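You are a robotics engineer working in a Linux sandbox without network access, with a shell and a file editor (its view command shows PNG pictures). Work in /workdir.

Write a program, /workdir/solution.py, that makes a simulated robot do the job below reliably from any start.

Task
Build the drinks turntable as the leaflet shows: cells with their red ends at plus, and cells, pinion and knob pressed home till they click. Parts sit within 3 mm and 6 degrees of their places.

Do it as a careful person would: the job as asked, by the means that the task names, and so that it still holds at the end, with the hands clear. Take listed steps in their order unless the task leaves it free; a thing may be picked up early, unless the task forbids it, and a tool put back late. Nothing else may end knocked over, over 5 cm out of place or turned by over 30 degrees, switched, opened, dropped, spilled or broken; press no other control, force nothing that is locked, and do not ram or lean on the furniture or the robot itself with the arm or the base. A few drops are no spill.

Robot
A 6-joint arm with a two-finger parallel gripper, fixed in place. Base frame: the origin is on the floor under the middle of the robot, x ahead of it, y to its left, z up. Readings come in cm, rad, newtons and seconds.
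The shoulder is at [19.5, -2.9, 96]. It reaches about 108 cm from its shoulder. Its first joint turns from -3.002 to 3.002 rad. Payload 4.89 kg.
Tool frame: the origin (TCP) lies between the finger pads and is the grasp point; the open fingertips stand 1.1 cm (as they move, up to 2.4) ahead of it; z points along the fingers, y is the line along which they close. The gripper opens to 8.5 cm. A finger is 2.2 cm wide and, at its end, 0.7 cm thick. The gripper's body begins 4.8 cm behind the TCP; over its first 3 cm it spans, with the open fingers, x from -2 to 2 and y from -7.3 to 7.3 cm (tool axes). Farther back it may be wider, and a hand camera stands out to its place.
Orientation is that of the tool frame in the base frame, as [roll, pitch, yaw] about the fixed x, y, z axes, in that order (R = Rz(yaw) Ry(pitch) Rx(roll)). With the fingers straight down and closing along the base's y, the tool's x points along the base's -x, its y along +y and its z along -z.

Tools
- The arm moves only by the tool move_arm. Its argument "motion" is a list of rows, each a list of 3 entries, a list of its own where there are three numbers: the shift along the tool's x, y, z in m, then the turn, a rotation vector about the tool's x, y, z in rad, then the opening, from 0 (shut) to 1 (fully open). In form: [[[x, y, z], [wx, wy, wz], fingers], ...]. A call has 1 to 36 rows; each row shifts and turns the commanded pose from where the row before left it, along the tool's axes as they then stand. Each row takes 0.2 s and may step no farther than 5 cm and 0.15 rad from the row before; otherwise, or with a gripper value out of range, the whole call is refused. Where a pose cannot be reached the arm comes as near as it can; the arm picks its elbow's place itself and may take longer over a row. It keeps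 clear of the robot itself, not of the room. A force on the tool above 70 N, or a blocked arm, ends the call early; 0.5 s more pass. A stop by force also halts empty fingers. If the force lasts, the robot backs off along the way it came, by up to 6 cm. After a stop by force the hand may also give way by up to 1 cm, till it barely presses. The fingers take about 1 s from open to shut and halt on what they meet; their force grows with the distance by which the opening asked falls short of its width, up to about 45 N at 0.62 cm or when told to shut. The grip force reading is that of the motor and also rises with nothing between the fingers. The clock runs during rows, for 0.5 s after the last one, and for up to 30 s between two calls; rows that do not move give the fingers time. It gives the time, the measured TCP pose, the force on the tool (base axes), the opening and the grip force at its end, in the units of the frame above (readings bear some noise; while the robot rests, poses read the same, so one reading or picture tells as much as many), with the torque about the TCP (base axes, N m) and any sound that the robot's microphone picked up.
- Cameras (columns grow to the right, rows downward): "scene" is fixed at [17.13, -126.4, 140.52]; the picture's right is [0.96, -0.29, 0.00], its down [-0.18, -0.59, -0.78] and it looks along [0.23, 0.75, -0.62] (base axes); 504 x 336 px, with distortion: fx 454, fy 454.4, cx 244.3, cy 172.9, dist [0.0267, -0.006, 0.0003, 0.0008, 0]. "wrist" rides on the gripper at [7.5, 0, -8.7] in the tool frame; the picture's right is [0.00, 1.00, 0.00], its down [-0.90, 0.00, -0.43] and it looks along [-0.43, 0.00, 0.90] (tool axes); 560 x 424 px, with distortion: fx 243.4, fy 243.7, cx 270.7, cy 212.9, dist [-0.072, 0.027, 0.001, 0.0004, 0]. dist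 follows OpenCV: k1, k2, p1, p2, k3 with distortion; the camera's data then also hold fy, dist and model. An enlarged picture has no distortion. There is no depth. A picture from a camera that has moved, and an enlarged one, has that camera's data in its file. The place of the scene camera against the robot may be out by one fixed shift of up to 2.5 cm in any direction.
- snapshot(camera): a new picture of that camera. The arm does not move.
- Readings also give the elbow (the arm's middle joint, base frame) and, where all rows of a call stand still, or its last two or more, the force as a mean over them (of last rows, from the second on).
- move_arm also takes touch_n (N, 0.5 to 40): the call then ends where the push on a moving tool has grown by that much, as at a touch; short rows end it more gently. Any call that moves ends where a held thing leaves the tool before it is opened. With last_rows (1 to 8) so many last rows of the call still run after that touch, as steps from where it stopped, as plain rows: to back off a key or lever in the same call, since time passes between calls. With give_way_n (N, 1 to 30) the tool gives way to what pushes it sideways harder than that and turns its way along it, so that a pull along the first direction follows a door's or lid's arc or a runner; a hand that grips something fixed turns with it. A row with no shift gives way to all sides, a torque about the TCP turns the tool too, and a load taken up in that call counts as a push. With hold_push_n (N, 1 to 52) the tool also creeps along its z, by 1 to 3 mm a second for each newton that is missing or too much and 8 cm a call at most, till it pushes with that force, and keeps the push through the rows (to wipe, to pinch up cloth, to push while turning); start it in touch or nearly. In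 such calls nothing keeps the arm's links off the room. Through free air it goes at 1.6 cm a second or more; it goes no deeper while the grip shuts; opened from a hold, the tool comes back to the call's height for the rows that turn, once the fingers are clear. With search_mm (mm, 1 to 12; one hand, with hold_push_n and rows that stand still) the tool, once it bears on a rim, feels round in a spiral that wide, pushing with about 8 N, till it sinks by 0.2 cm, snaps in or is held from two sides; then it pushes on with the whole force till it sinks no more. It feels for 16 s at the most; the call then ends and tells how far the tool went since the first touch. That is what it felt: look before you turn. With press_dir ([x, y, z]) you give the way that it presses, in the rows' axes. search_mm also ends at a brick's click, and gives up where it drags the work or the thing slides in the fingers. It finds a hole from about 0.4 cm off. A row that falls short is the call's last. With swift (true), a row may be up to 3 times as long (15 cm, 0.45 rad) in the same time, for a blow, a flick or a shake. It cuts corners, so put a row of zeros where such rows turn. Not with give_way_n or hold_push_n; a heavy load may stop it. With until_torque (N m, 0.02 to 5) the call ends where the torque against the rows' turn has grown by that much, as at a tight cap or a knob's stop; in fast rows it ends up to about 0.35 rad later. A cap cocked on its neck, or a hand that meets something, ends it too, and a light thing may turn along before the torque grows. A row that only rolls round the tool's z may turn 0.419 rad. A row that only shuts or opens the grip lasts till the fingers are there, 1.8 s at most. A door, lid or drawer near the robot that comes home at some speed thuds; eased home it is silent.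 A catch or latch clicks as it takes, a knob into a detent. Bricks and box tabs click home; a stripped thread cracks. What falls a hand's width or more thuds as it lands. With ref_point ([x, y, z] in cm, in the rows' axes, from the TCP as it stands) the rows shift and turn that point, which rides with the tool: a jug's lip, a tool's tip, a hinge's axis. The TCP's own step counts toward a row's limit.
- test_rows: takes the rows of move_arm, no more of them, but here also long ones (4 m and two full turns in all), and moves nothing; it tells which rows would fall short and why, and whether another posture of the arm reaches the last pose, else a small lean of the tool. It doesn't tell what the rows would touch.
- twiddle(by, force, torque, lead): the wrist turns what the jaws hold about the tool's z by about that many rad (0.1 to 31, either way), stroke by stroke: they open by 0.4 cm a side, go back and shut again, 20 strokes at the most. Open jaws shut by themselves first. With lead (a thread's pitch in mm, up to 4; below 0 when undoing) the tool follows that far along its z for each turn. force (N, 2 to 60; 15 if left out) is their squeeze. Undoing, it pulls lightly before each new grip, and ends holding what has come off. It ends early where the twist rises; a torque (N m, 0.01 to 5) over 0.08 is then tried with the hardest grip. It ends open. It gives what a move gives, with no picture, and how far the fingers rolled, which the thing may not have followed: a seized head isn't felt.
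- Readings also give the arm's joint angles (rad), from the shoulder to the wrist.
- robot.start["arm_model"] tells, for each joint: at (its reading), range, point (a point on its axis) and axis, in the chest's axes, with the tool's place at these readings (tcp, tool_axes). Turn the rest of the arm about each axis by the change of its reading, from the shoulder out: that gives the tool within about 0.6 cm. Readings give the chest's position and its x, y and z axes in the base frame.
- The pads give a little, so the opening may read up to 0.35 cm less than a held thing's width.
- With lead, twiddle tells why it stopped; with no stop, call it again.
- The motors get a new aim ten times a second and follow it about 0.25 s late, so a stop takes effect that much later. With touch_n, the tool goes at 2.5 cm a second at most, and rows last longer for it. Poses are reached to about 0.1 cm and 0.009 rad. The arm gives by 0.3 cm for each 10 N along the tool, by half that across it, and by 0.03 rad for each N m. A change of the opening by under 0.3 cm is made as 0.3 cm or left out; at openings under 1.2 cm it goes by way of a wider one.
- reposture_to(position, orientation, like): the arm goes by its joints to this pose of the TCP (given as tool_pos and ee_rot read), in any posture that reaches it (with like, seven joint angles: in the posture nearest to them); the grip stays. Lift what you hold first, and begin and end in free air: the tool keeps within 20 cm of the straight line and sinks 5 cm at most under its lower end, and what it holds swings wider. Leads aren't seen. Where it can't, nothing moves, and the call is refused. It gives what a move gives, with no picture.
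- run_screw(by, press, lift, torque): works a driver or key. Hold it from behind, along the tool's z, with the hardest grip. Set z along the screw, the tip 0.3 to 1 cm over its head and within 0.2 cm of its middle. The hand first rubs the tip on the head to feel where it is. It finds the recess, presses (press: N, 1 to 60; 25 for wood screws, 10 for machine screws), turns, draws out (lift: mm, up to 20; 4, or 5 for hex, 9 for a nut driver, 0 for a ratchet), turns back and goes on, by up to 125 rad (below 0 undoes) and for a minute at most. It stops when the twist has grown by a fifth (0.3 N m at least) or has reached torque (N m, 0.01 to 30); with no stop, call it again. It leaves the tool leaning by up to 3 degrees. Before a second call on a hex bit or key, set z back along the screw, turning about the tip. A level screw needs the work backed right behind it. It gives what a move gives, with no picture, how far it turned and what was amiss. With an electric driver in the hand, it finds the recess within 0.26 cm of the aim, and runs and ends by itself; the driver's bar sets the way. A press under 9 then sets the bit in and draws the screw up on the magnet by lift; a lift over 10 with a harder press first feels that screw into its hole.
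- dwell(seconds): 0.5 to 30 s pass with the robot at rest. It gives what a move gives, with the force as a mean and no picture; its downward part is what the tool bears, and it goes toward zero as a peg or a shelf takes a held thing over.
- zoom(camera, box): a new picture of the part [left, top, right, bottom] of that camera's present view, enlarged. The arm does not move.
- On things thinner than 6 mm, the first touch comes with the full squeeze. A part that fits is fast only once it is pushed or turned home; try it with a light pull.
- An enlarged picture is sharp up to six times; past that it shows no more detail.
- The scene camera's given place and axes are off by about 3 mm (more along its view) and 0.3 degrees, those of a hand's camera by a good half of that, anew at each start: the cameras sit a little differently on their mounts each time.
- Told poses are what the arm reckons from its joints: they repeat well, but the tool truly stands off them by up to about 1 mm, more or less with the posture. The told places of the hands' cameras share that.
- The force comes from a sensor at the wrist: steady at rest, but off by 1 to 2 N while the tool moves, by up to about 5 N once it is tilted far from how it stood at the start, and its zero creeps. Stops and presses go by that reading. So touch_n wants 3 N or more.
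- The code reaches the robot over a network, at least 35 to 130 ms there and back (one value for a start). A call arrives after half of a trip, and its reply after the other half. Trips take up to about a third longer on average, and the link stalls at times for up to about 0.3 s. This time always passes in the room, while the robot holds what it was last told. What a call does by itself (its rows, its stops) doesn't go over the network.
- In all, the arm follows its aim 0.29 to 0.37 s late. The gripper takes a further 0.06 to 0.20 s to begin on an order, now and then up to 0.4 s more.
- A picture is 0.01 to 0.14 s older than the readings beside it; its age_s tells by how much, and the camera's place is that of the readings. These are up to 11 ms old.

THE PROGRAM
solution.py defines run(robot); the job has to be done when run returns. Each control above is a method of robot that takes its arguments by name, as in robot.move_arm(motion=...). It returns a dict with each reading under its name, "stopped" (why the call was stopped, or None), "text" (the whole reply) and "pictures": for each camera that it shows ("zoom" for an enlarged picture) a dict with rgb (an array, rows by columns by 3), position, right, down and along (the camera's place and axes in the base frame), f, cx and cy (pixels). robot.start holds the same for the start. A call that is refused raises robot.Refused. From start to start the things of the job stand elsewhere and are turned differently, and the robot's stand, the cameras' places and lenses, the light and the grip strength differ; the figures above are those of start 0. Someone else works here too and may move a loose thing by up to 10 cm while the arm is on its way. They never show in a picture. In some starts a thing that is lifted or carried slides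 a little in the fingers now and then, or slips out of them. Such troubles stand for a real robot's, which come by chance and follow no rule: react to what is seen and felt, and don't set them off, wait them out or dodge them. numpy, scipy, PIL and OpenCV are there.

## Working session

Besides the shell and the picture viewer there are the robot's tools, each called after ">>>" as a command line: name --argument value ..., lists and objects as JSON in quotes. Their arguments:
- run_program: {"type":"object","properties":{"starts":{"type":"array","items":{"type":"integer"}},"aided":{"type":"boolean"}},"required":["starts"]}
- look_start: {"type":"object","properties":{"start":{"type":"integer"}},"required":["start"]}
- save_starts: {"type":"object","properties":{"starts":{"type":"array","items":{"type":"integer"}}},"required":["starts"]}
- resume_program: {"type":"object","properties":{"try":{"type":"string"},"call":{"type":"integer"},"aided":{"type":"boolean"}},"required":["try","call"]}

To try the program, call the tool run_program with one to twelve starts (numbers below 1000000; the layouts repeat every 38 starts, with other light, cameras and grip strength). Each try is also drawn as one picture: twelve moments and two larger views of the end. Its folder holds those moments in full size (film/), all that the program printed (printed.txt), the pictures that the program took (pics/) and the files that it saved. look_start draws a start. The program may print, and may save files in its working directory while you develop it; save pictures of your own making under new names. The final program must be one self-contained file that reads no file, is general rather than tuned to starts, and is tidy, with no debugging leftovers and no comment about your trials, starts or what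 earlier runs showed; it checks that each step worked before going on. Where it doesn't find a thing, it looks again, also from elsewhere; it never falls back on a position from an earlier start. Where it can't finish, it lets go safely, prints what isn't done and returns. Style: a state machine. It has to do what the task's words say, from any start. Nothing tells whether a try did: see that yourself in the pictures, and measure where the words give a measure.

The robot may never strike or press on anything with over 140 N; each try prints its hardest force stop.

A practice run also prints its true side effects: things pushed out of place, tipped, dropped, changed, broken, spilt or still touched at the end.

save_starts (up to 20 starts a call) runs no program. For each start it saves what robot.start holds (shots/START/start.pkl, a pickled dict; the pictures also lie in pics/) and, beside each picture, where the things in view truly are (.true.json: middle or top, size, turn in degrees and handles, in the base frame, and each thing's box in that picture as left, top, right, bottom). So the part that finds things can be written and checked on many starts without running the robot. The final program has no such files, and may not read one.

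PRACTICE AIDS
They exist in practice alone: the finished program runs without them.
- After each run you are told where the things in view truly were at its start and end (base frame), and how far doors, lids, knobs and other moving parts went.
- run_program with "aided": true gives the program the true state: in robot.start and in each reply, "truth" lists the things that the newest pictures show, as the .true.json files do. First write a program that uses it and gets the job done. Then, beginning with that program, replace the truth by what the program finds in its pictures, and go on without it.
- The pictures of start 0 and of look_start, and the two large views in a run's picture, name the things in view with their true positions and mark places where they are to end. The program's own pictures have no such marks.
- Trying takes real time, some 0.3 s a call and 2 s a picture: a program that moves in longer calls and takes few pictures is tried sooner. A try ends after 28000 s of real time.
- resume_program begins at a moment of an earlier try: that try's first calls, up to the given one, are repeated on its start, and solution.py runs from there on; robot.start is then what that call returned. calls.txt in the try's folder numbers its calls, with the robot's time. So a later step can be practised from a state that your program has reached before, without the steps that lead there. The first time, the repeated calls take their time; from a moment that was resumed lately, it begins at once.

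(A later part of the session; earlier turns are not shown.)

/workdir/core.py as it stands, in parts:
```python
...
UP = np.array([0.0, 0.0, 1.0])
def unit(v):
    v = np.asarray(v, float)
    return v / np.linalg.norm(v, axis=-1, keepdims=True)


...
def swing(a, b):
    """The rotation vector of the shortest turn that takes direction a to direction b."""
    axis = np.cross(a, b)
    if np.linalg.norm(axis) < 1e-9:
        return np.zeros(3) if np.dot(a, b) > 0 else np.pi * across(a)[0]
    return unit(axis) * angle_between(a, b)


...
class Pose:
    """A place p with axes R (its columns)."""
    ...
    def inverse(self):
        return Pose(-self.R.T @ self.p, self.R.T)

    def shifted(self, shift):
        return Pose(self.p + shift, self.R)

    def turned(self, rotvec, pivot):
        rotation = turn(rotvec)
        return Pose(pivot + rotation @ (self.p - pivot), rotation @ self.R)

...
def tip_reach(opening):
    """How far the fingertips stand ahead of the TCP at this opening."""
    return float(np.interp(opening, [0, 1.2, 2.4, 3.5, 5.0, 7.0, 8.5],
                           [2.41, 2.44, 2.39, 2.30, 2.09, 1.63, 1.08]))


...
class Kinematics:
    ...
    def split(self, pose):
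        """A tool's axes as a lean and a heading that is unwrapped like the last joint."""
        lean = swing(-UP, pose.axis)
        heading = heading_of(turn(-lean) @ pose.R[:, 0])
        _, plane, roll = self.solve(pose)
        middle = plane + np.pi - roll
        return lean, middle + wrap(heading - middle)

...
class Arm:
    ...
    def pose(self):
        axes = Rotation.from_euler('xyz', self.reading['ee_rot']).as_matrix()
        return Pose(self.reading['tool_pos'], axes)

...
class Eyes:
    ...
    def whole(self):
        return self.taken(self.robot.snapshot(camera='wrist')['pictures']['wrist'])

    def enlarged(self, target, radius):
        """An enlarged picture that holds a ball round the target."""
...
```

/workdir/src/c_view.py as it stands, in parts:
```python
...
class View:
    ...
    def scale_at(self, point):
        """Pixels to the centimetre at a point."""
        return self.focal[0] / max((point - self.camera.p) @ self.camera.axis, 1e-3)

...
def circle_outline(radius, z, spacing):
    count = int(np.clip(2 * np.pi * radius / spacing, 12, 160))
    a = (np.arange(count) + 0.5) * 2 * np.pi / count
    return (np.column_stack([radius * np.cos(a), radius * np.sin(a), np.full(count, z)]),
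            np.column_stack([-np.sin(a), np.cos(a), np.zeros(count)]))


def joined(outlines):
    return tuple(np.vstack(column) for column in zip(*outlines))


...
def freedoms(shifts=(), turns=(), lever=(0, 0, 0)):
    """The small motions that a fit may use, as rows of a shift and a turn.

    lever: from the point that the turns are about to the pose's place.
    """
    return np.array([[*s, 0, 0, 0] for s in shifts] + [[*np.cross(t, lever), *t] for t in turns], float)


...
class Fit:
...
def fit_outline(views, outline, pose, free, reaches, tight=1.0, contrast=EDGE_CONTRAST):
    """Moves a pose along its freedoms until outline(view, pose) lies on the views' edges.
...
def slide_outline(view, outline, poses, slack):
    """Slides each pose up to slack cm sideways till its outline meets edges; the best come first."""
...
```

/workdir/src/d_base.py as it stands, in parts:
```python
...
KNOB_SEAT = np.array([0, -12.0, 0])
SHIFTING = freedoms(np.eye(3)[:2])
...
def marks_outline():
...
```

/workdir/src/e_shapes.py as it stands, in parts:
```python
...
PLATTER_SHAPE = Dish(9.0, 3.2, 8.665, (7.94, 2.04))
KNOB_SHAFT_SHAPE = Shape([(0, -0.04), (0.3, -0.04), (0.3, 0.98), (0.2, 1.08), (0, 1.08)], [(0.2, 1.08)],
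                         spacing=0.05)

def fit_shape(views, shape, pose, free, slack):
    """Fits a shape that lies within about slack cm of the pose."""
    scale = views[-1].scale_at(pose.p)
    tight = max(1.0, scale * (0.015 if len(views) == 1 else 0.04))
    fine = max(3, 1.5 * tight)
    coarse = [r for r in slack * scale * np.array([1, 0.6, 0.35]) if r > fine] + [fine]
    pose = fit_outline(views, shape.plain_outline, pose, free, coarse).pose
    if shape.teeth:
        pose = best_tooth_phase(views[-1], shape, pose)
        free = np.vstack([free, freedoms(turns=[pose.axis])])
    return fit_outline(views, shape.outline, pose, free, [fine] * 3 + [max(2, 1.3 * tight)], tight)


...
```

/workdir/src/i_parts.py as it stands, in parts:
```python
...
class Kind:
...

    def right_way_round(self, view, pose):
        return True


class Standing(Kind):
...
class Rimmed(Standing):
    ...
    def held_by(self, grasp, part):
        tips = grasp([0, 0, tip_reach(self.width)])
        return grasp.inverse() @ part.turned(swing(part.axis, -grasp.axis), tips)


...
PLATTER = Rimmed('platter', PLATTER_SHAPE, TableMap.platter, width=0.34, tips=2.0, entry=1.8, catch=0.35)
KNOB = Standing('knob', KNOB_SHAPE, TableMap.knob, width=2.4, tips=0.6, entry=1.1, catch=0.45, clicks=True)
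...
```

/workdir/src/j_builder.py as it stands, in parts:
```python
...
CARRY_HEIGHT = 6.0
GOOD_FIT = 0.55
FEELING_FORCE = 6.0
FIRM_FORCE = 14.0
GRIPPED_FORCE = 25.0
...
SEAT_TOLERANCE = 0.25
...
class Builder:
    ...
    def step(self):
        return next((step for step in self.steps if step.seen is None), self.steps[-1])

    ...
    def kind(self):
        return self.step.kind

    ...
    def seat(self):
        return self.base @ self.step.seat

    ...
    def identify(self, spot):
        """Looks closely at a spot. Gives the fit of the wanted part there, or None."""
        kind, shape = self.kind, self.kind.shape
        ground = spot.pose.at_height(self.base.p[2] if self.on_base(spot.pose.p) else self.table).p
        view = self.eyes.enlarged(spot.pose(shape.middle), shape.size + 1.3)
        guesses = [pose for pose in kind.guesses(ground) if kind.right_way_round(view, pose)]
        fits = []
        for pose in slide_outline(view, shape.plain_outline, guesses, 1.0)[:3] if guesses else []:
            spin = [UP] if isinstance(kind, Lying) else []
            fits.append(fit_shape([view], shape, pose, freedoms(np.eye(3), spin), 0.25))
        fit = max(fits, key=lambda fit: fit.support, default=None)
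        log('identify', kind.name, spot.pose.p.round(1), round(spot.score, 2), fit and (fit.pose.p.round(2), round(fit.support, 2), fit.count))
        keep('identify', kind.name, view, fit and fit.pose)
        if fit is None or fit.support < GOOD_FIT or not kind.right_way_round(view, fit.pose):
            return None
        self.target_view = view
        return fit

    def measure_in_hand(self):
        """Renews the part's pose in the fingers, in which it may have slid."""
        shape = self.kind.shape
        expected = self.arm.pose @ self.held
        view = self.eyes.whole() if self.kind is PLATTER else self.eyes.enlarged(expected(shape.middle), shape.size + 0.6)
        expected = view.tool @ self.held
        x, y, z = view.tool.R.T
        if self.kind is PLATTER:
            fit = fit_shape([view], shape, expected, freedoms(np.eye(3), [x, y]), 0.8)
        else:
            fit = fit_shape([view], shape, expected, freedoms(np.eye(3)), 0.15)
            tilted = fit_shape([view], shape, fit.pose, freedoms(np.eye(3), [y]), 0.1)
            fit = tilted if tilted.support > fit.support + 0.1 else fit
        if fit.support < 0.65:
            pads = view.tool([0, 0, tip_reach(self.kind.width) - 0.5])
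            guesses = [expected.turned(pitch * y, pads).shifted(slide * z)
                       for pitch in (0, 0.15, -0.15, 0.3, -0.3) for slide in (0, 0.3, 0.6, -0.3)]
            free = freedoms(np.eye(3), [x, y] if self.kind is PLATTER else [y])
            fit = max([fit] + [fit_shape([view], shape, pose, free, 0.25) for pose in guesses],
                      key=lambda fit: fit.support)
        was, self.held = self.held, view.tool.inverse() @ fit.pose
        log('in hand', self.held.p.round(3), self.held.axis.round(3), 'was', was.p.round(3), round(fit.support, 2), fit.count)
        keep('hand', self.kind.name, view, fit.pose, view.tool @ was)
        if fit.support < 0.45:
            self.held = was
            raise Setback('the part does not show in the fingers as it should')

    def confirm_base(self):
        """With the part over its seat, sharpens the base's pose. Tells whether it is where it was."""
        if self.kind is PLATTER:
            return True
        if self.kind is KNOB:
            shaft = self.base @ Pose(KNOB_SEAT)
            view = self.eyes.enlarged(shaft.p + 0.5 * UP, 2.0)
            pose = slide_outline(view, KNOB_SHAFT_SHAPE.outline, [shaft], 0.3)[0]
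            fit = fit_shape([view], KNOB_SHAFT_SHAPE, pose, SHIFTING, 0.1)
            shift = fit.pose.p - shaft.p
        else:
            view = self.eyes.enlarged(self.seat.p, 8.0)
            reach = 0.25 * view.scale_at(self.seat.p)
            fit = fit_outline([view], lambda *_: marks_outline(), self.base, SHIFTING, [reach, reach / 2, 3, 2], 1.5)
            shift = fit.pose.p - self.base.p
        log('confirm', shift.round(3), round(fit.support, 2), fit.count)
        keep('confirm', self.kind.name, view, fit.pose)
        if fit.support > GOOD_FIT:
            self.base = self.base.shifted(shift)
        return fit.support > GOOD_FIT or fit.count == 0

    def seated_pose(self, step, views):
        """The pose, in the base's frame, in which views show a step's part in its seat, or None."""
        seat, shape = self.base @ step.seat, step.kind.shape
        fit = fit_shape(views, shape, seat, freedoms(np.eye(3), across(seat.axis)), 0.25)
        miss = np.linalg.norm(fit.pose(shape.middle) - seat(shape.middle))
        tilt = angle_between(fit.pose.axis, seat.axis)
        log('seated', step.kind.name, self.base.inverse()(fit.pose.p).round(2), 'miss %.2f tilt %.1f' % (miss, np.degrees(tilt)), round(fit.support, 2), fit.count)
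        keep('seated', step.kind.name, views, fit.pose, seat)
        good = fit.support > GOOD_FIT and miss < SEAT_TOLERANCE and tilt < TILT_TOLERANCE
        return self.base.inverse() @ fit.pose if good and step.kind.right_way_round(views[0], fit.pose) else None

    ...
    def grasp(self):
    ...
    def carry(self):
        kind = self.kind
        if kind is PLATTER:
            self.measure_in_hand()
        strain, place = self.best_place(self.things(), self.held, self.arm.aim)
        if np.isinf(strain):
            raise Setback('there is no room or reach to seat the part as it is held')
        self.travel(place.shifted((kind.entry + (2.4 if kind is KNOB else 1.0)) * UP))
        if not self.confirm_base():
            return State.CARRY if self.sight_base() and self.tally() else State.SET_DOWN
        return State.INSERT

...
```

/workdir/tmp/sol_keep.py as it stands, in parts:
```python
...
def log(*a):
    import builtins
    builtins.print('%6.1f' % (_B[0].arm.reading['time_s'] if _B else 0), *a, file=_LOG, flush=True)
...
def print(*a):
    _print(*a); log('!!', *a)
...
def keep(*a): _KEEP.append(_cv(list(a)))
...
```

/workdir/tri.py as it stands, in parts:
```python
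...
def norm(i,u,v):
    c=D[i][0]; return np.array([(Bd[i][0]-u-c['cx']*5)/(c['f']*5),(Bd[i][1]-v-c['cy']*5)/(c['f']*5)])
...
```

View /workdir/tmp/m.png

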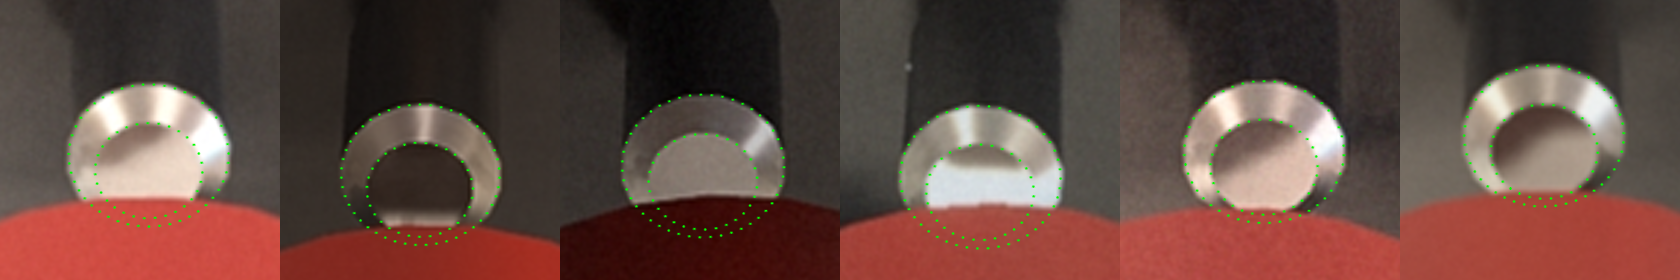

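```bash
cd /workdir; python3 - <<'P'
s=open('src/e_shapes.py').read()
a=s.index('KNOB_SHAFT_SHAPE = '); b=s.index('\n\n\ndef fit_shape')
s=s[:a].rstrip('\n')+s[b:]
open('src/e_shapes.py','w').write(s)
s=open('src/d_base.py').read()
s+='''

def refit_marks(view, pose):
    """The base's pose, shifted onto those of its marks that show beside the hand."""
    reach = 0.25 * view.scale_at(pose.p)
    return fit_outline([view], lambda *_: marks_outline(), pose, SHIFTING, [reach, reach / 2, 3, 2], 1.5)


def refit_knob_shaft(view, pose):
    """The base's pose, shifted onto the bright bevel of the knob's shaft."""
    bevel = joined([circle_outline(0.3, 0.97, 0.04), circle_outline(0.2, 1.08, 0.04)])
    shaft = slide_outline(view, lambda *_: bevel, [pose @ Pose(KNOB_SEAT)], 0.3)[0]
    scale = view.scale_at(shaft.p)
    fit = fit_outline([view], lambda *_: bevel, shaft, SHIFTING, [0.04 * scale, 0.03 * scale, 2, 2], 1.5)
    return Fit(fit.pose @ Pose(-KNOB_SEAT), fit.support, fit.count)
'''
open('src/d_base.py','w').write(s)

s=open('src/i_parts.py').read()
s=s.replace('''    def right_way_round(self, view, pose):
        return True

''','''    def pads(self, tool):
        return tool([0, 0, tip_reach(self.width) - 0.5])

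    def fit_in_hand(self, view, pose):
        fit = fit_shape([view], self.shape, pose, freedoms(np.eye(3)), 0.2)
        tilted = fit_shape([view], self.shape, fit.pose, freedoms(np.eye(3), [view.tool.R[:, 1]]), 0.1)
        return tilted if tilted.support > fit.support + 0.1 else fit

    def right_way_round(self, view, pose):
        return True

''')
s=s.replace('''        tips = grasp([0, 0, tip_reach(self.width)])
        return grasp.inverse() @ part.turned(swing(part.axis, -grasp.axis), tips)
''','''        pads = self.pads(grasp)
        sag = 0.035 * unit(np.cross(UP, part.p - pads))
        return grasp.inverse() @ part.turned(swing(part.axis, -grasp.axis) + sag, pads)

    def fit_in_hand(self, view, pose):
        """Follows the mat's dark edge first, with the dish hinged between the fingers."""
        shape, pads, (x, y, z) = self.shape, self.pads(view.tool), view.tool.R.T
        fits = []
        for guess in (pose.turned(sag * x, pads) for sag in (0, 0.03, -0.03)):
            for shifts, turns, reaches in (([], [x, z], [12, 6]), ([z], [x, y, z], [6, 3])):
                free = freedoms(shifts, turns, guess.p - pads)
                guess = fit_outline([view], shape.mat_outline, guess, free, reaches, contrast=0.06).pose
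            fits.append(fit_outline([view], shape.outline, guess, freedoms(np.eye(3), [x, y]), [3, 3, 2, 2]))
        return max(fits, key=lambda fit: fit.support)
''')
open('src/i_parts.py','w').write(s)

s=open('src/j_builder.py').read()
a=s.index("        shape = self.kind.shape\n        expected = self.arm.pose @ self.held"); b=s.index("        was, self.held = self.held")
s=s[:a]+'''        kind, shape = self.kind, self.kind.shape
        middle = (self.arm.pose @ self.held)(shape.middle)
        view = self.eyes.whole() if kind is PLATTER else self.eyes.enlarged(middle, shape.size + 0.6)
        expected, (_, y, z) = view.tool @ self.held, view.tool.R.T
        fit = Fit(expected, 0.0, 0)
        for pitch, slide in itertools.product((0, 0.15, -0.15, 0.3, -0.3), (0, 0.3, 0.6, -0.3)):
            guess = expected.turned(pitch * y, kind.pads(view.tool)).shifted(slide * z)
            fit = max(fit, kind.fit_in_hand(view, guess), key=lambda fit: fit.support)
            if fit.support > SURE_FIT:
                break
'''+s[b:]
a=s.index("        if self.kind is KNOB:\n            shaft ="); b=s.index("        return fit.support > GOOD_FIT or fit.count == 0")
s=s[:a]+'''        if self.kind is KNOB:
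            view = self.eyes.enlarged(self.seat.p + UP, 2.0)
            fit = refit_knob_shaft(view, self.base)
        else:
            view = self.eyes.enlarged(self.seat.p, 8.0)
            fit = refit_marks(view, self.base)
        log('confirm', (fit.pose.p - self.base.p).round(3), round(fit.support, 2), fit.count)
        keep('confirm', self.kind.name, view, fit.pose)
        if fit.support > GOOD_FIT:
            self.base = fit.pose
'''+s[b:]
s=s.replace("GOOD_FIT = 0.55\n","GOOD_FIT = 0.55\nSURE_FIT = 0.7\n")
s=s.replace("good = fit.support > GOOD_FIT and miss < SEAT_TOLERANCE and","good = fit.support > SURE_FIT and miss < SEAT_TOLERANCE + 0.1 * (step.kind is PLATTER) and")
s=s.replace("(2.4 if kind is KNOB else 1.0)","(3.0 if kind is KNOB else 1.0)")
open('src/j_builder.py','w').write(s)
P
sh mk.sh
cat > summ.py <<'P'
import sys,glob,re,numpy as np
for d in sorted(glob.glob(f'runs/{sys.argv[1]}_start*'),key=lambda d:int(d.split('start')[1])):
    L=open(d+'/log.txt').read().splitlines(); out=[]; kind=''
    num=lambda s:np.array([float(x) for x in re.findall(r'-?\d+\.?\d*(?:e[-+]\d+)?',s)])
    for l in L:
        w=l.split()
        if w[1]=='identify': kind=w[2]
        if '!!' in l: out.append(l.strip())
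        if w[1]=='in':
            br=re.findall(r'\[(.*?)\]',l); p,a,was=map(num,br[:3]); sup=float(w[-2])
            if np.linalg.norm(p-was)>(0.45 if kind=='turntable' or kind=='platter' else 0.22) or sup<0.66 or sorted(abs(a))[1]>0.06: out.append(f'{w[0]} {kind} hand d={(p-was).round(2)} ax={a} sup={sup}')
        if w[1]=='seated':
            m=re.search(r'miss (\S+) tilt (\S+) (\S+)',l)
            if float(m[1])>0.2 or float(m[2])>3 or float(m[3])<0.8: out.append(l.strip())
        if w[1]=='confirm' and (float(w[-2])<0.65 or np.abs(num(re.findall(r'\[(.*?)\]',l)[0])).max()>0.12): out.append(kind+' '+l.strip())
        if w[1]=='hover':
            m=re.findall(r'\] (\d\.\d+)',l)
            if float(m[-1])<0.7 or float(m[0])<0.5: out.append(kind+' '+l.strip())
        if w[1]=='grasp' and float(w[2])>1.5: out.append(kind+' '+l.strip())
        if w[1]=='calibrated' and float(w[-1])>0.6: out.append(l.strip())
    print('==',d.split('/')[1]); 
    for o in out[:int(sys.argv[2]) if len(sys.argv)>2 else 14]: print('   ',o[:170])
P
python3 summ.py 020 6
```

```text
== 020_start2
    80.9 cell hand d=[ 0.1   0.06 -0.21] ax=[ 0.999 -0.003 -0.042] sup=0.83
    knob 617.7 confirm [-0.066 -0.035  0.   ] 0.63 102
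    651.9 !! The turntable is built.
== 020_start4
    cell 116.3 grasp 2.76 [ 52.6 -80.   76.3] [ 0.   -0.2  -0.98] 2.75
    137.2 cell hand d=[ 0.02 -0.03 -0.04] ax=[-0.982  0.004  0.19 ] sup=0.69
    560.8 platter hand d=[-0.07 -0.24  0.43] ax=[-0.001  0.047 -0.999] sup=0.86
    knob 621.4 confirm [-0.1    0.154  0.   ] 0.58 102
    651.5 !! The turntable is built.
== 020_start6
    60.1 !! cell, grasp: there is no room or reach to take the part and seat it
    70.7 seated cell [0.04 4.62 1.26] miss 0.22 tilt 0.2 0.48 327
    77.2 !! cell, grasp: there is no room or reach to take the part and seat it
    87.8 seated cell [0.01 4.64 1.31] miss 0.27 tilt 0.8 0.5 327
    94.2 !! cell, grasp: there is no room or reach to take the part and seat it
    104.8 seated cell [-0.01  4.61  1.34] miss 0.30 tilt 1.8 0.49 325
== 020_start7
    81.2 cell hand d=[-0.01 -0.02 -0.01] ax=[-1.    -0.007  0.003] sup=0.61
    large 283.4 grasp 2.42 [ 30.1 -57.5  77.7] [-0.05  0.19 -0.98] 3.3
    305.6 large hand d=[0.03 0.   0.03] ax=[ 0.205 -0.002 -0.979] sup=0.89
    roller 341.9 grasp 1.59 [ 59.  -54.1  77.4] [ 0.  -0.1 -1. ] 3.4000000000000004
    364.4 roller hand d=[ 0.01 -0.01  0.  ] ax=[ 0.996  0.004 -0.094] sup=0.84
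    582.2 platter hand d=[-0.35 -0.07 -0.14] ax=[ 0.168  0.021 -0.986] sup=0.37
== 020_start9
    594.5 platter hand d=[-0.03 -0.14  0.48] ax=[ 0.006  0.003 -1.   ] sup=0.45
    594.5 !! platter, carry: the part does not show in the fingers as it should
    596.7 platter hand d=[ 0.17 -0.15  0.05] ax=[ 0.023  0.018 -1.   ] sup=0.56
    knob 660.9 confirm [-0.142  0.082  0.   ] 0.43 102
    knob 667.6 confirm [-0.134  0.073  0.   ] 0.64 102
    700.9 !! The turntable is built.
== 020_start17
    cell 65.2 hover [37.73 48.83 74.48] 0.08 [37.81 48.57 74.48] [-0.341  0.94   0.001] 0.53
    65.2 !! cell, grasp: the part no longer lies where it was seen
    76.7 seated cell [-0.05  4.62  1.27] miss 0.24 tilt 0.1 0.58 334
    cell 146.6 grasp 1.84 [41.1 73.6 76.5] [ 0.14  0.14 -0.98] 2.75
    615.3 platter hand d=[-0.25 -0.17  0.09] ax=[-0.003  0.007 -1.   ] sup=0.63
    knob 681.5 confirm [-0.031 -0.075  0.   ] 0.56 102
```

>>> run_program --starts '[1,3,5,8,10,11,12,13,14,15]'

```text
start 1: the program ran to its end; ended at 709 s after 525 calls; force stops 0; side effects: none; picture: runs/022_start1/film.png
truly, at the start (base frame, cm): turntable base middle [44.3, -68.3, 76.4], turned -95.0 degrees; large gear middle [24.2, -48.4, 75.2], turned -119.0 degrees; blue gear middle [27.2, -74.3, 75.0], turned 59.0 degrees; orange roller middle [35.5, -52.4, 75.5], turned 177.0 degrees; orange roller middle [40.9, -52.6, 75.5], turned -3.0 degrees; orange roller middle [46.7, -52.9, 75.5], turned 177.0 degrees; orange roller middle [52.3, -53.2, 75.5], turned 177.0 degrees; turntable platter middle [42.3, -93.8, 75.6], turned 83.0 degrees; brass pinion middle [24.1, -58.8, 75.0], turned -55.0 degrees; speed knob middle [26.6, -83.4, 75.0], turned -74.0 degrees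; battery cell middle [46.6, -44.4, 75.2], turned -83.0 degrees; battery cell middle [56.0, -43.3, 75.2], turned -178.0 degrees; carton left front ear middle [26.5, -28.6, 74.1], turned to 0.0 degrees (shut 90.0, open 0.0)
truly, at the end (base frame, cm): turntable base middle [44.3, -68.3, 76.4], turned -95.0 degrees; turntable platter middle [46.8, -68.6, 79.4], turned 72.0 degrees; speed knob middle [34.9, -67.4, 77.8], turned -14.0 degrees; parts board middle [44.0, -48.8, 74.3], turned -93.0 degrees; leaflet middle [70.5, -79.4, 87.3], turned -91.0 degrees; carton inner wall middle [36.5, -32.9, 74.1], turned to 0.0 degrees (shut 90.0, open 0.0); carton wall top middle [36.5, -30.7, 74.1], turned to 0.0 degrees (shut 90.0, open 0.0)
truly, parts that move: carton left front ear turns from 90 (shut) to 0 (open) degrees: 0 at the start, 0 to 0 on the way, 0 at the end; carton inner wall turns from 90 (shut) to 0 (open) degrees: 0 at the start, 0 to 0 on the way, 0 at the end; carton wall top turns from 90 (shut) to 0 (open) degrees: 0 at the start, 0 to 0 on the way, 0 at the end; carton front wall turns from 90 (shut) to 0 (open) degrees: -0 at the start, -0 to -0 on the way, -0 at the end; carton right front ear turns from 90 (shut) to 0 (open) degrees: 0 at the start, 0 to 0 on the way, 0 at the end
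The turntable is built.

start 3: the program ran to its end; ended at 664 s after 509 calls; force stops 0; side effects: none; picture: runs/022_start3/film.png
truly, at the start (base frame, cm): turntable base middle [42.4, -58.4, 76.4], turned -88.0 degrees; large gear middle [21.1, -37.7, 75.2], turned 42.0 degrees; blue gear middle [29.9, -43.0, 75.0], turned 45.0 degrees; orange roller middle [40.9, -44.6, 75.5], turned -176.0 degrees; orange roller middle [46.3, -44.2, 75.5], turned 4.0 degrees; orange roller middle [52.1, -43.8, 75.5], turned -176.0 degrees; orange roller middle [57.7, -43.4, 75.5], turned -176.0 degrees; turntable platter middle [49.7, -84.1, 75.6], turned 97.0 degrees; brass pinion middle [27.0, -54.1, 75.0], turned 137.0 degrees; speed knob middle [21.6, -57.3, 75.0], turned 123.0 degrees; battery cell middle [40.4, -28.8, 74.7], turned -12.0 degrees; battery cell middle [44.6, -38.6, 75.4], turned -156.0 degrees
truly, at the end (base frame, cm): turntable base middle [42.4, -58.4, 76.4], turned -88.0 degrees; turntable platter middle [45.0, -58.4, 79.4], turned 99.0 degrees; speed knob middle [33.1, -58.8, 77.8], turned -179.0 degrees; parts board middle [49.0, -40.0, 74.3], turned -86.0 degrees; leaflet middle [73.0, -62.8, 87.3], turned -89.0 degrees; carton inner wall middle [36.5, -22.9, 74.1], turned to 0.0 degrees (shut 90.0, open 0.0)
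truly, parts that move: carton inner wall turns from 90 (shut) to 0 (open) degrees: 0 at the start, 0 to 0 on the way, 0 at the end; carton wall top turns from 90 (shut) to 0 (open) degrees: 0 at the start, 0 to 0 on the way, 0 at the end; carton front wall turns from 90 (shut) to 0 (open) degrees: -0 at the start, -0 to -0 on the way, -0 at the end; carton left front ear turns from 90 (shut) to 0 (open) degrees: 0 at the start, 0 to 0 on the way, 0 at the end; carton right front ear turns from 90 (shut) to 0 (open) degrees: 0 at the start, 0 to 0 on the way, 0 at the end
The turntable is built.

start 5: the program ran to its end; ended at 702 s after 519 calls; force stops 0; side effects: none; picture: runs/022_start5/film.png
truly, at the start (base frame, cm): turntable base middle [62.2, -41.1, 76.4], turned -92.0 degrees; large gear middle [41.7, -13.9, 75.2], turned -67.0 degrees; blue gear middle [43.0, -42.5, 75.0], turned -20.0 degrees; orange roller middle [54.9, -24.2, 75.5], turned -173.0 degrees; orange roller middle [60.3, -23.5, 75.5], turned 7.0 degrees; orange roller middle [66.0, -22.8, 75.5], turned -173.0 degrees; orange roller middle [71.5, -22.1, 75.5], turned -173.0 degrees; turntable platter middle [56.9, -66.9, 75.6], turned 160.0 degrees; brass pinion middle [39.3, -33.1, 75.0], turned -5.0 degrees; speed knob middle [42.1, -59.3, 75.0], turned 162.0 degrees; battery cell middle [43.9, -21.5, 74.7], turned 104.0 degrees; battery cell middle [62.2, -14.9, 75.2], turned -149.0 degrees; parts board middle [62.6, -19.2, 74.3], turned -83.0 degrees; carton inner wall middle [51.5, -2.9, 74.1], turned to 0.0 degrees (shut 90.0, open 0.0); carton left front ear middle [41.5, 1.4, 74.1], turned to 0.0 degrees (shut 90.0, open 0.0); carton wall top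 middle [51.5, -0.7, 74.1], turned to 0.0 degrees (shut 90.0, open 0.0)
truly, at the end (base frame, cm): turntable base middle [62.2, -41.1, 76.4], turned -92.0 degrees; turntable platter middle [64.8, -41.2, 79.4], turned 154.0 degrees; speed knob middle [52.8, -40.8, 77.8], turned -137.0 degrees; parts board middle [62.7, -19.2, 74.3], turned -83.0 degrees; leaflet middle [86.7, -32.9, 87.3], turned -92.0 degrees; carton inner wall middle [51.5, -2.9, 74.1], turned to 0.0 degrees (shut 90.0, open 0.0)
truly, parts that move: carton inner wall turns from 90 (shut) to 0 (open) degrees: 0 at the start, 0 to 0 on the way, 0 at the end; carton left front ear turns from 90 (shut) to 0 (open) degrees: 0 at the start, 0 to 0 on the way, 0 at the end; carton wall top turns from 90 (shut) to 0 (open) degrees: 0 at the start, 0 to 0 on the way, 0 at the end; carton right front ear turns from 90 (shut) to 0 (open) degrees: 0 at the start, 0 to 0 on the way, 0 at the end; carton front wall turns from 90 (shut) to 0 (open) degrees: -0 at the start, -0 to -0 on the way, -0 at the end
blue gear, grasp: the part no longer lies where it was seen
The turntable is built.

start 8: the program ran to its end; ended at 654 s after 523 calls; force stops 0; side effects: none; picture: runs/022_start8/film.png
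truly, at the start (base frame, cm): turntable base middle [56.2, -61.6, 76.4], turned -85.0 degrees; large gear middle [32.0, -33.7, 75.2], turned 129.0 degrees; blue gear middle [38.1, -52.4, 75.0], turned 101.0 degrees; orange roller middle [48.7, -44.7, 75.5], turned -175.0 degrees; orange roller middle [54.2, -44.3, 75.5], turned 5.0 degrees; orange roller middle [59.9, -43.8, 75.5], turned -175.0 degrees; orange roller middle [65.5, -43.4, 75.5], turned -175.0 degrees; turntable platter middle [45.4, -85.5, 75.6], turned 121.0 degrees; brass pinion middle [41.6, -46.4, 75.0], turned -41.0 degrees; speed knob middle [38.6, -57.6, 75.0], turned 104.0 degrees; battery cell middle [56.7, -39.4, 75.2], turned 12.0 degrees; battery cell middle [58.4, -25.7, 74.7], turned 5.0 degrees
truly, at the end (base frame, cm): turntable base middle [56.2, -61.5, 76.4], turned -85.0 degrees; turntable platter middle [58.7, -61.3, 79.4], turned 118.0 degrees; speed knob middle [46.8, -62.4, 77.8], turned 164.0 degrees; parts board middle [56.8, -40.1, 74.3], turned -85.0 degrees; leaflet middle [82.0, -54.7, 87.3], turned -86.0 degrees
truly, parts that move: carton inner wall turns from 90 (shut) to 0 (open) degrees: 0 at the start, 0 to 0 on the way, 0 at the end; carton wall top turns from 90 (shut) to 0 (open) degrees: 0 at the start, 0 to 0 on the way, 0 at the end; carton right front ear turns from 90 (shut) to 0 (open) degrees: 0 at the start, 0 to 0 on the way, 0 at the end; carton front wall turns from 90 (shut) to 0 (open) degrees: -0 at the start, -0 to -0 on the way, -0 at the end; carton left front ear turns from 90 (shut) to 0 (open) degrees: 0 at the start, 0 to 0 on the way, 0 at the end
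brass pinion, grasp: the part no longer lies where it was seen
The turntable is built.

start 10: the program ran to its end; ended at 683 s after 519 calls; force stops 0; side effects: none; picture: runs/022_start10/film.png
truly, at the start (base frame, cm): turntable base middle [52.6, -58.2, 76.4], turned -84.0 degrees; large gear middle [35.3, -65.6, 75.2], turned 2.0 degrees; blue gear middle [27.5, -63.9, 75.0], turned -60.0 degrees; orange roller middle [42.2, -44.0, 75.5], turned 180.0 degrees; orange roller middle [47.6, -44.0, 75.5], turned 0.0 degrees; orange roller middle [53.4, -44.0, 75.5], turned 180.0 degrees; orange roller middle [59.0, -44.0, 75.5], turned 180.0 degrees; turntable platter middle [47.6, -82.2, 75.6], turned -179.0 degrees; brass pinion middle [31.7, -43.7, 75.0], turned 47.0 degrees; speed knob middle [32.0, -73.8, 75.0], turned -50.0 degrees; battery cell middle [39.2, -29.1, 74.7], turned -127.0 degrees; battery cell middle [54.0, -35.4, 75.2], turned 76.0 degrees; parts board middle [50.5, -40.0, 74.3], turned -90.0 degrees; carton inner wall middle [41.5, -22.9, 74.1], turned to 0.0 degrees (shut 90.0, open 0.0); carton wall top middle [41.5, -20.7, 74.1], turned to 0.0 degrees (shut 90.0, open 0.0); carton right front ear middle [51.5, -18.6, 74.1], turned to 0.0 degrees (shut 90.0, open 0.0)
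truly, at the end (base frame, cm): turntable base middle [52.6, -58.2, 76.4], turned -84.0 degrees; turntable platter middle [55.3, -58.0, 79.4], turned -179.0 degrees; speed knob middle [43.2, -59.2, 77.8], turned 8.0 degrees; parts board middle [50.4, -40.0, 74.3], turned -90.0 degrees; leaflet middle [77.4, -56.8, 87.3], turned -90.0 degrees; carton inner wall middle [41.5, -22.9, 74.1], turned to 0.0 degrees (shut 90.0, open 0.0)
truly, parts that move: carton inner wall turns from 90 (shut) to 0 (open) degrees: 0 at the start, 0 to 0 on the way, 0 at the end; carton wall top turns from 90 (shut) to 0 (open) degrees: 0 at the start, 0 to 0 on the way, 0 at the end; carton right front ear turns from 90 (shut) to 0 (open) degrees: 0 at the start, 0 to 0 on the way, 0 at the end; carton front wall turns from 90 (shut) to 0 (open) degrees: -0 at the start, -0 to -0 on the way, -0 at the end; carton left front ear turns from 90 (shut) to 0 (open) degrees: 0 at the start, 0 to 0 on the way, 0 at the end
knob, insert: the part stops 1.0 cm above its seat
The turntable is built.

start 11: the program ran to its end; ended at 644 s after 505 calls; force stops 0; side effects: none; picture: runs/022_start11/film.png
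truly, at the start (base frame, cm): turntable base middle [49.0, -59.7, 76.4], turned -87.0 degrees; large gear middle [34.2, -45.7, 75.2], turned 16.0 degrees; blue gear middle [40.7, -44.8, 75.0], turned 101.0 degrees; orange roller middle [47.2, -44.0, 75.5], turned 180.0 degrees; orange roller middle [52.6, -44.0, 75.5], turned 0.0 degrees; orange roller middle [58.4, -44.0, 75.5], turned 180.0 degrees; orange roller middle [64.0, -44.0, 75.5], turned 180.0 degrees; turntable platter middle [57.1, -85.6, 75.6], turned -149.0 degrees; brass pinion middle [33.9, -64.0, 75.0], turned -36.0 degrees; speed knob middle [40.9, -77.4, 75.0], turned -89.0 degrees; battery cell middle [36.1, -36.7, 74.7], turned -8.0 degrees; battery cell middle [52.0, -29.6, 74.7], turned -96.0 degrees; carton right side middle [56.6, -9.2, 74.1], turned to 0.0 degrees (shut 90.0, open 0.0); yellow tin middle [64.5, -11.5, 75.3], turned -90.0 degrees; carton right back ear middle [56.5, 0.1, 74.1], turned to 0.0 degrees (shut 90.0, open 0.0); purple flask middle [64.5, 2.0, 75.3], turned 0.0 degrees
truly, at the end (base frame, cm): turntable base middle [49.0, -59.7, 76.4], turned -87.0 degrees; turntable platter middle [51.6, -59.7, 79.4], turned -123.0 degrees; speed knob middle [39.6, -60.2, 77.8], turned -29.0 degrees; parts board middle [55.5, -40.0, 74.3], turned -90.0 degrees; carton inner wall middle [46.5, -22.9, 74.1], turned to 0.0 degrees (shut 90.0, open 0.0); leaflet middle [81.8, -62.4, 87.3], turned -90.0 degrees
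truly, parts that move: carton right side turns from 90 (shut) to 0 (open) degrees: 0 at the start, 0 to 0 on the way, 0 at the end; carton right back ear turns from 90 (shut) to 0 (open) degrees: 0 at the start, 0 to 0 on the way, 0 at the end; carton inner wall turns from 90 (shut) to 0 (open) degrees: 0 at the start, 0 to 0 on the way, 0 at the end; carton wall top turns from 90 (shut) to 0 (open) degrees: 0 at the start, 0 to 0 on the way, 0 at the end; carton left front ear turns from 90 (shut) to 0 (open) degrees: 0 at the start, 0 to 0 on the way, 0 at the end; carton right front ear turns from 90 (shut) to 0 (open) degrees: 0 at the start, 0 to 0 on the way, 0 at the end; carton front wall turns from 90 (shut) to 0 (open) degrees: -0 at the start, -0 to -0 on the way, -0 at the end
The turntable is built.

start 12: the program ran to its end; ended at 700 s after 507 calls; force stops 0; side effects: none; picture: runs/022_start12/film.png
truly, at the start (base frame, cm): turntable base middle [70.9, 14.4, 76.4], turned 133.0 degrees; large gear middle [39.5, 18.7, 75.2], turned -33.0 degrees; blue gear middle [49.1, 13.0, 75.0], turned 106.0 degrees; orange roller middle [56.8, 20.1, 75.5], turned -128.0 degrees; orange roller middle [60.2, 24.4, 75.5], turned 52.0 degrees; orange roller middle [63.7, 28.9, 75.5], turned -128.0 degrees; orange roller middle [67.1, 33.4, 75.5], turned -128.0 degrees; turntable platter middle [90.3, -2.4, 75.6], turned -102.0 degrees; brass pinion middle [66.8, -2.7, 75.0], turned -3.0 degrees; speed knob middle [73.3, -10.8, 75.0], turned 10.0 degrees; battery cell middle [51.9, 28.4, 75.4], turned -65.0 degrees; battery cell middle [59.5, 39.0, 75.2], turned -126.0 degrees; parts board middle [58.8, 29.1, 74.3], turned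 -38.0 degrees; carton inner wall middle [38.5, 34.3, 74.1], turned to 0.0 degrees (shut 90.0, open 0.0); carton wall top middle [36.9, 35.9, 74.1], turned to 0.0 degrees (shut 90.0, open 0.0); carton front wall middle [35.4, 37.5, 74.1], turned to -0.0 degrees (shut 90.0, open 0.0)
truly, at the end (base frame, cm): turntable base middle [70.9, 14.4, 76.4], turned 133.0 degrees; turntable platter middle [69.0, 12.7, 79.4], turned -103.0 degrees; speed knob middle [77.8, 20.8, 77.8], turned 56.0 degrees; leaflet middle [94.5, 28.1, 87.3], turned -44.0 degrees; parts board middle [58.7, 29.1, 74.3], turned -38.0 degrees
truly, parts that move: carton inner wall turns from 90 (shut) to 0 (open) degrees: 0 at the start, 0 to 0 on the way, 0 at the end; carton wall top turns from 90 (shut) to 0 (open) degrees: 0 at the start, 0 to 0 on the way, 0 at the end; carton front wall turns from 90 (shut) to 0 (open) degrees: -0 at the start, -0 to -0 on the way, -0 at the end; carton left front ear turns from 90 (shut) to 0 (open) degrees: 0 at the start, 0 to 0 on the way, 0 at the end; carton right front ear turns from 90 (shut) to 0 (open) degrees: 0 at the start, 0 to 0 on the way, 0 at the end
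The turntable is built.

start 13: the program ran to its end; ended at 704 s after 550 calls; force stops 0; side effects: none; picture: runs/022_start13/film.png
truly, at the start (base frame, cm): turntable base middle [48.9, -54.5, 76.4], turned -90.0 degrees; large gear middle [30.4, -35.4, 75.2], turned -26.0 degrees; blue gear middle [32.6, -58.0, 75.0], turned -163.0 degrees; orange roller middle [42.2, -39.0, 75.5], turned -180.0 degrees; orange roller middle [47.6, -39.0, 75.5], turned 0.0 degrees; orange roller middle [53.4, -39.0, 75.5], turned -180.0 degrees; orange roller middle [59.0, -39.0, 75.5], turned -180.0 degrees; turntable platter middle [53.6, -81.2, 75.6], turned -16.0 degrees; brass pinion middle [29.9, -45.6, 75.0], turned 87.0 degrees; speed knob middle [38.6, -68.4, 75.0], turned 18.0 degrees; battery cell middle [43.0, -43.4, 74.7], turned 2.0 degrees; battery cell middle [51.3, -25.7, 74.7], turned 46.0 degrees; parts board middle [50.5, -35.0, 74.3], turned -90.0 degrees; carton inner wall middle [41.5, -17.9, 74.1], turned to 0.0 degrees (shut 90.0, open 0.0); carton wall top middle [41.5, -15.7, 74.1], turned to 0.0 degrees (shut 90.0, open 0.0); carton right front ear middle [51.5, -13.6, 74.1], turned to 0.0 degrees (shut 90.0, open 0.0)
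truly, at the end (base frame, cm): turntable base middle [48.9, -54.5, 76.4], turned -90.0 degrees; turntable platter middle [51.6, -54.5, 79.4], turned -16.0 degrees; speed knob middle [39.5, -54.5, 77.8], turned 77.0 degrees; parts board middle [50.6, -35.0, 74.3], turned -90.0 degrees; leaflet middle [76.6, -65.7, 87.3], turned -90.0 degrees; carton inner wall middle [41.5, -17.9, 74.1], turned to 0.0 degrees (shut 90.0, open 0.0)
truly, parts that move: carton inner wall turns from 90 (shut) to 0 (open) degrees: 0 at the start, 0 to 0 on the way, 0 at the end; carton wall top turns from 90 (shut) to 0 (open) degrees: 0 at the start, 0 to 0 on the way, 0 at the end; carton right front ear turns from 90 (shut) to 0 (open) degrees: 0 at the start, 0 to 0 on the way, 0 at the end; carton front wall turns from 90 (shut) to 0 (open) degrees: -0 at the start, -0 to -0 on the way, -0 at the end; carton left front ear turns from 90 (shut) to 0 (open) degrees: 0 at the start, 0 to 0 on the way, 0 at the end
cell, grasp: there is no room or reach to take the part and seat it
cell, grasp: there is no room or reach to take the part and seat it
The turntable is built.

start 14: the program ran to its end; ended at 196 s after 138 calls; force stops 0; side effects: none; picture: runs/022_start14/film.png
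truly, at the start (base frame, cm): turntable base middle [50.3, -61.8, 76.4], turned -100.0 degrees; large gear middle [35.4, -39.7, 75.2], turned 108.0 degrees; blue gear middle [34.2, -64.2, 75.0], turned -178.0 degrees; orange roller middle [44.3, -44.4, 75.5], turned 179.0 degrees; orange roller middle [49.7, -44.5, 75.5], turned -1.0 degrees; orange roller middle [55.5, -44.7, 75.5], turned 179.0 degrees; orange roller middle [61.1, -44.8, 75.5], turned 179.0 degrees; turntable platter middle [39.4, -86.3, 75.6], turned 13.0 degrees; brass pinion middle [33.9, -49.2, 75.0], turned -13.0 degrees; speed knob middle [29.3, -70.9, 75.0], turned 34.0 degrees; battery cell middle [50.9, -40.0, 75.2], turned -11.0 degrees; battery cell middle [68.0, -33.2, 74.7], turned 13.0 degrees; parts board middle [52.7, -40.6, 74.3], turned -91.0 degrees; carton right front ear middle [51.5, -18.6, 74.1], turned to 0.0 degrees (shut 90.0, open 0.0); carton inner wall middle [41.5, -22.9, 74.1], turned to 0.0 degrees (shut 90.0, open 0.0); carton wall top middle [41.5, -20.7, 74.1], turned to 0.0 degrees (shut 90.0, open 0.0)
truly, at the end (base frame, cm): turntable base middle [50.3, -61.8, 76.4], turned -100.0 degrees; large gear middle [35.4, -39.7, 75.2], turned 108.0 degrees; blue gear middle [34.2, -64.2, 75.0], turned -178.0 degrees; orange roller middle [44.3, -44.4, 75.5], turned 179.0 degrees; orange roller middle [49.7, -44.5, 75.5], turned -1.0 degrees; orange roller middle [55.5, -44.7, 75.5], turned 179.0 degrees; orange roller middle [61.1, -44.8, 75.5], turned 178.0 degrees; turntable platter middle [39.4, -86.3, 75.6], turned 13.0 degrees; brass pinion middle [33.9, -49.2, 75.0], turned -13.0 degrees; speed knob middle [29.3, -70.9, 75.0], turned 34.0 degrees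; battery cell middle [57.5, -63.1, 77.9], turned -100.0 degrees; battery cell middle [61.8, -42.9, 75.2], turned -16.0 degrees; leaflet middle [76.3, -64.8, 87.3], turned -88.0 degrees; parts board middle [52.7, -40.6, 74.3], turned -91.0 degrees
truly, parts that move: carton right front ear turns from 90 (shut) to 0 (open) degrees: 0 at the start, 0 to 0 on the way, 0 at the end; carton inner wall turns from 90 (shut) to 0 (open) degrees: 0 at the start, 0 to 0 on the way, 0 at the end; carton wall top turns from 90 (shut) to 0 (open) degrees: 0 at the start, 0 to 0 on the way, 0 at the end; carton front wall turns from 90 (shut) to 0 (open) degrees: -0 at the start, -0 to -0 on the way, -0 at the end
cell, carry: stopped in row 8: the held thing left the tool; the commanded pose is now the measured one
cell, find part: the part is not where it was looked for
cell, find part: the part is not where it was looked for
cell, find part: the part is not where it was looked for
Not fitted: cell, brass pinion, blue gear, large gear, roller, roller, roller, roller, platter, knob

start 15: the program ran to its end; ended at 663 s after 503 calls; force stops 0; side effects: none; picture: runs/022_start15/film.png
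truly, at the start (base frame, cm): turntable base middle [46.8, -53.1, 76.4], turned -91.0 degrees; large gear middle [30.3, -35.0, 75.2], turned 162.0 degrees; blue gear middle [31.9, -42.8, 75.0], turned -89.0 degrees; orange roller middle [41.0, -37.7, 75.5], turned 178.0 degrees; orange roller middle [46.4, -37.9, 75.5], turned -2.0 degrees; orange roller middle [52.2, -38.1, 75.5], turned 178.0 degrees; orange roller middle [57.8, -38.2, 75.5], turned 178.0 degrees; turntable platter middle [49.8, -79.6, 75.6], turned -2.0 degrees; brass pinion middle [30.7, -51.4, 75.0], turned 122.0 degrees; speed knob middle [35.8, -68.8, 75.0], turned -136.0 degrees; battery cell middle [42.5, -27.0, 75.2], turned 81.0 degrees; battery cell middle [49.8, -28.8, 75.2], turned -77.0 degrees; carton right front ear middle [51.5, -13.6, 74.1], turned to 0.0 degrees (shut 90.0, open 0.0); yellow tin middle [59.5, -6.5, 75.3], turned -90.0 degrees; carton inner wall middle [41.5, -17.9, 74.1], turned to 0.0 degrees (shut 90.0, open 0.0); carton wall top middle [41.5, -15.7, 74.1], turned to 0.0 degrees (shut 90.0, open 0.0)
truly, at the end (base frame, cm): turntable base middle [46.8, -53.1, 76.4], turned -91.0 degrees; turntable platter middle [49.3, -53.1, 79.4], turned -3.0 degrees; speed knob middle [37.4, -53.0, 77.8], turned -77.0 degrees; parts board middle [49.5, -34.0, 74.3], turned -92.0 degrees; leaflet middle [75.3, -48.4, 87.3], turned -90.0 degrees; carton inner wall middle [41.5, -17.9, 74.1], turned to 0.0 degrees (shut 90.0, open 0.0); carton wall top middle [41.5, -15.7, 74.1], turned to 0.0 degrees (shut 90.0, open 0.0)
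truly, parts that move: carton right front ear turns from 90 (shut) to 0 (open) degrees: 0 at the start, 0 to 0 on the way, 0 at the end; carton inner wall turns from 90 (shut) to 0 (open) degrees: 0 at the start, 0 to 0 on the way, 0 at the end; carton wall top turns from 90 (shut) to 0 (open) degrees: 0 at the start, 0 to 0 on the way, 0 at the end; carton front wall turns from 90 (shut) to 0 (open) degrees: -0 at the start, -0 to -0 on the way, -0 at the end; carton left front ear turns from 90 (shut) to 0 (open) degrees: 0 at the start, 0 to 0 on the way, 0 at the end
The turntable is built.
```

```bash
cd /workdir; python3 summ.py 022; tail -25 runs/022_start14/log.txt | cut -c1-160
```

```text
== 022_start1
    roller 387.3 grasp 2.33 [ 41.  -52.6  77.5] [ 0.   0.1 -1. ] 3.4000000000000004
    roller 419.8 confirm [0. 0. 0.] 0.0 0
    419.8 roller hand d=[-0.02  0.06 -0.03] ax=[ 0.994 -0.     0.105] sup=0.9
    650.4 knob hand d=[ 0.03 -0.04 -0.26] ax=[-0.005 -0.004 -1.   ] sup=0.95
    708.6 !! The turntable is built.
== 022_start3
    563.7 platter hand d=[ 0.28 -0.11  0.27] ax=[ 0.     0.061 -0.998] sup=0.78
    569.8 platter hand d=[-0.01 -0.12  0.28] ax=[-0.002  0.09  -0.996] sup=0.81
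    664.3 !! The turntable is built.
== 022_start5
    blue 235.8 hover [ 43.05 -42.44  73.94] 0.0 [ 43.05 -42.44  73.99] [0. 0. 1.] 0.39
    235.8 !! blue gear, grasp: the part no longer lies where it was seen
    246.8 seated blue gear [ 3.83  0.05 -0.2 ] miss 0.30 tilt 7.3 0.17 525
    702.2 !! The turntable is built.
== 022_start8
    brass 168.2 hover [ 41.47 -46.39  73.96] 0.0 [ 41.62 -46.44  74.04] [0. 0. 1.] 0.47
    168.2 !! brass pinion, grasp: the part no longer lies where it was seen
    178.3 seated brass pinion [ 6.01 -0.05  0.25] miss 0.26 tilt 3.9 0.18 438
    653.6 !! The turntable is built.
== 022_start10
    646.6 !! knob, insert: the part stops 1.0 cm above its seat
    683.4 !! The turntable is built.
== 022_start11
    525.5 seated roller [4.84 4.9  1.41] miss 0.21 tilt 0.1 0.94 223
    525.5 seated roller [-4.85  4.82  1.38] miss 0.22 tilt 0.1 0.92 230
    644.1 !! The turntable is built.
== 022_start12
    604.6 platter hand d=[ 0.02 -0.09  0.21] ax=[-0.002  0.083 -0.997] sup=0.82
    knob 666.4 confirm [0.142 0.002 0.   ] 0.96 78
    700.2 !! The turntable is built.
== 022_start13
    cell 63.6 hover [ 43.25 -43.39  74.  ] 0.48 [ 42.97 -43.38  74.68] [0.999 0.039 0.023] 0.99
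    113.3 !! cell, grasp: there is no room or reach to take the part and seat it
    124.0 seated cell [-0.12 -4.75  1.42] miss 0.39 tilt 2.7 0.4 334
    130.7 !! cell, grasp: there is no room or reach to take the part and seat it
    141.2 seated cell [ 0.07 -4.68  1.02] miss 0.08 tilt 3.7 0.3 336
    301.4 seated blue gear [ 3.47 -0.01 -0.06] miss 0.07 tilt 0.3 0.73 522
    703.9 !! The turntable is built.
== 022_start14
    136.4 !! cell, carry: stopped in row 8: the held thing left the tool; the commanded pose is now the measured one
    147.1 seated cell [-0.06 -4.72  1.22] miss 0.18 tilt 13.7 0.38 342
    152.3 !! cell, find part: the part is not where it was looked for
    161.8 seated cell [-0.06 -4.74  1.27] miss 0.23 tilt 10.7 0.35 321
    167.0 !! cell, find part: the part is not where it was looked for
    176.5 seated cell [-0.07 -4.73  1.25] miss 0.21 tilt 13.2 0.39 339
    181.8 !! cell, find part: the part is not where it was looked for
    191.2 seated cell [-0.06 -4.77  1.33] miss 0.30 tilt 3.3 0.38 333
    195.7 !! Not fitted: cell, brass pinion, blue gear, large gear, roller, roller, roller, roller, platter, knob
== 022_start15
    663.3 !! The turntable is built.
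  95.0    gap 0.28 [-0.6  0.7  3.2] 0
  96.2    gap 0.25 [-1.4  1.6  6.1] 0
  97.3    gap 0.08 [-1.3  1.6  7. ] 1
  98.5    gap 0.08 [-2.7 -0.2  9.6] 1
  99.6    gap 0.07 [-2.6  2.8 13.3] 1
 100.8    gap 0.05 [-1.3  0.2 16. ] 1
 101.9 inserted 0.05 True
 112.8 seated cell [0.01 4.72 1.04] miss 0.02 tilt 1.2 0.97 335
 118.1 identify cell [ 67.8 -33.2  75.1] 0.91 (array([ 67.89, -33.23,  74.61]), 0.85, 171)
 118.1 grasp 0.83 [ 67.8 -33.   76.6] [ 0.02 -0.1  -1.  ] 2.75
 122.5 hover [ 67.96 -33.24  74.61] 0.93 [ 67.9  -33.24  74.74] [0.973 0.232 0.006] 1.0
 130.0 down False [ 0.02 -0.    0.01]
 131.9 grip 1.45 41.8
 136.4 !! cell, carry: stopped in row 8: the held thing left the tool; the commanded pose is now the measured one
 147.1 seated cell [-0.06 -4.72  1.22] miss 0.18 tilt 13.7 0.38 342
 152.3 identify cell [ 57.6 -61.   77.9] 0.25 None
 152.3 !! cell, find part: the part is not where it was looked for
 161.8 seated cell [-0.06 -4.74  1.27] miss 0.23 tilt 10.7 0.35 321
 167.0 identify cell [ 57.6 -61.   77.9] 0.25 None
 167.0 !! cell, find part: the part is not where it was looked for
 176.5 seated cell [-0.07 -4.73  1.25] miss 0.21 tilt 13.2 0.39 339
 181.8 identify cell [ 57.6 -61.   77.9] 0.25 None
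 181.8 !! cell, find part: the part is not where it was looked for
 191.2 seated cell [-0.06 -4.77  1.33] miss 0.30 tilt 3.3 0.38 333
 195.7 !! Not fitted: cell, brass pinion, blue gear, large gear, roller, roller, roller, roller, platter, knob
```

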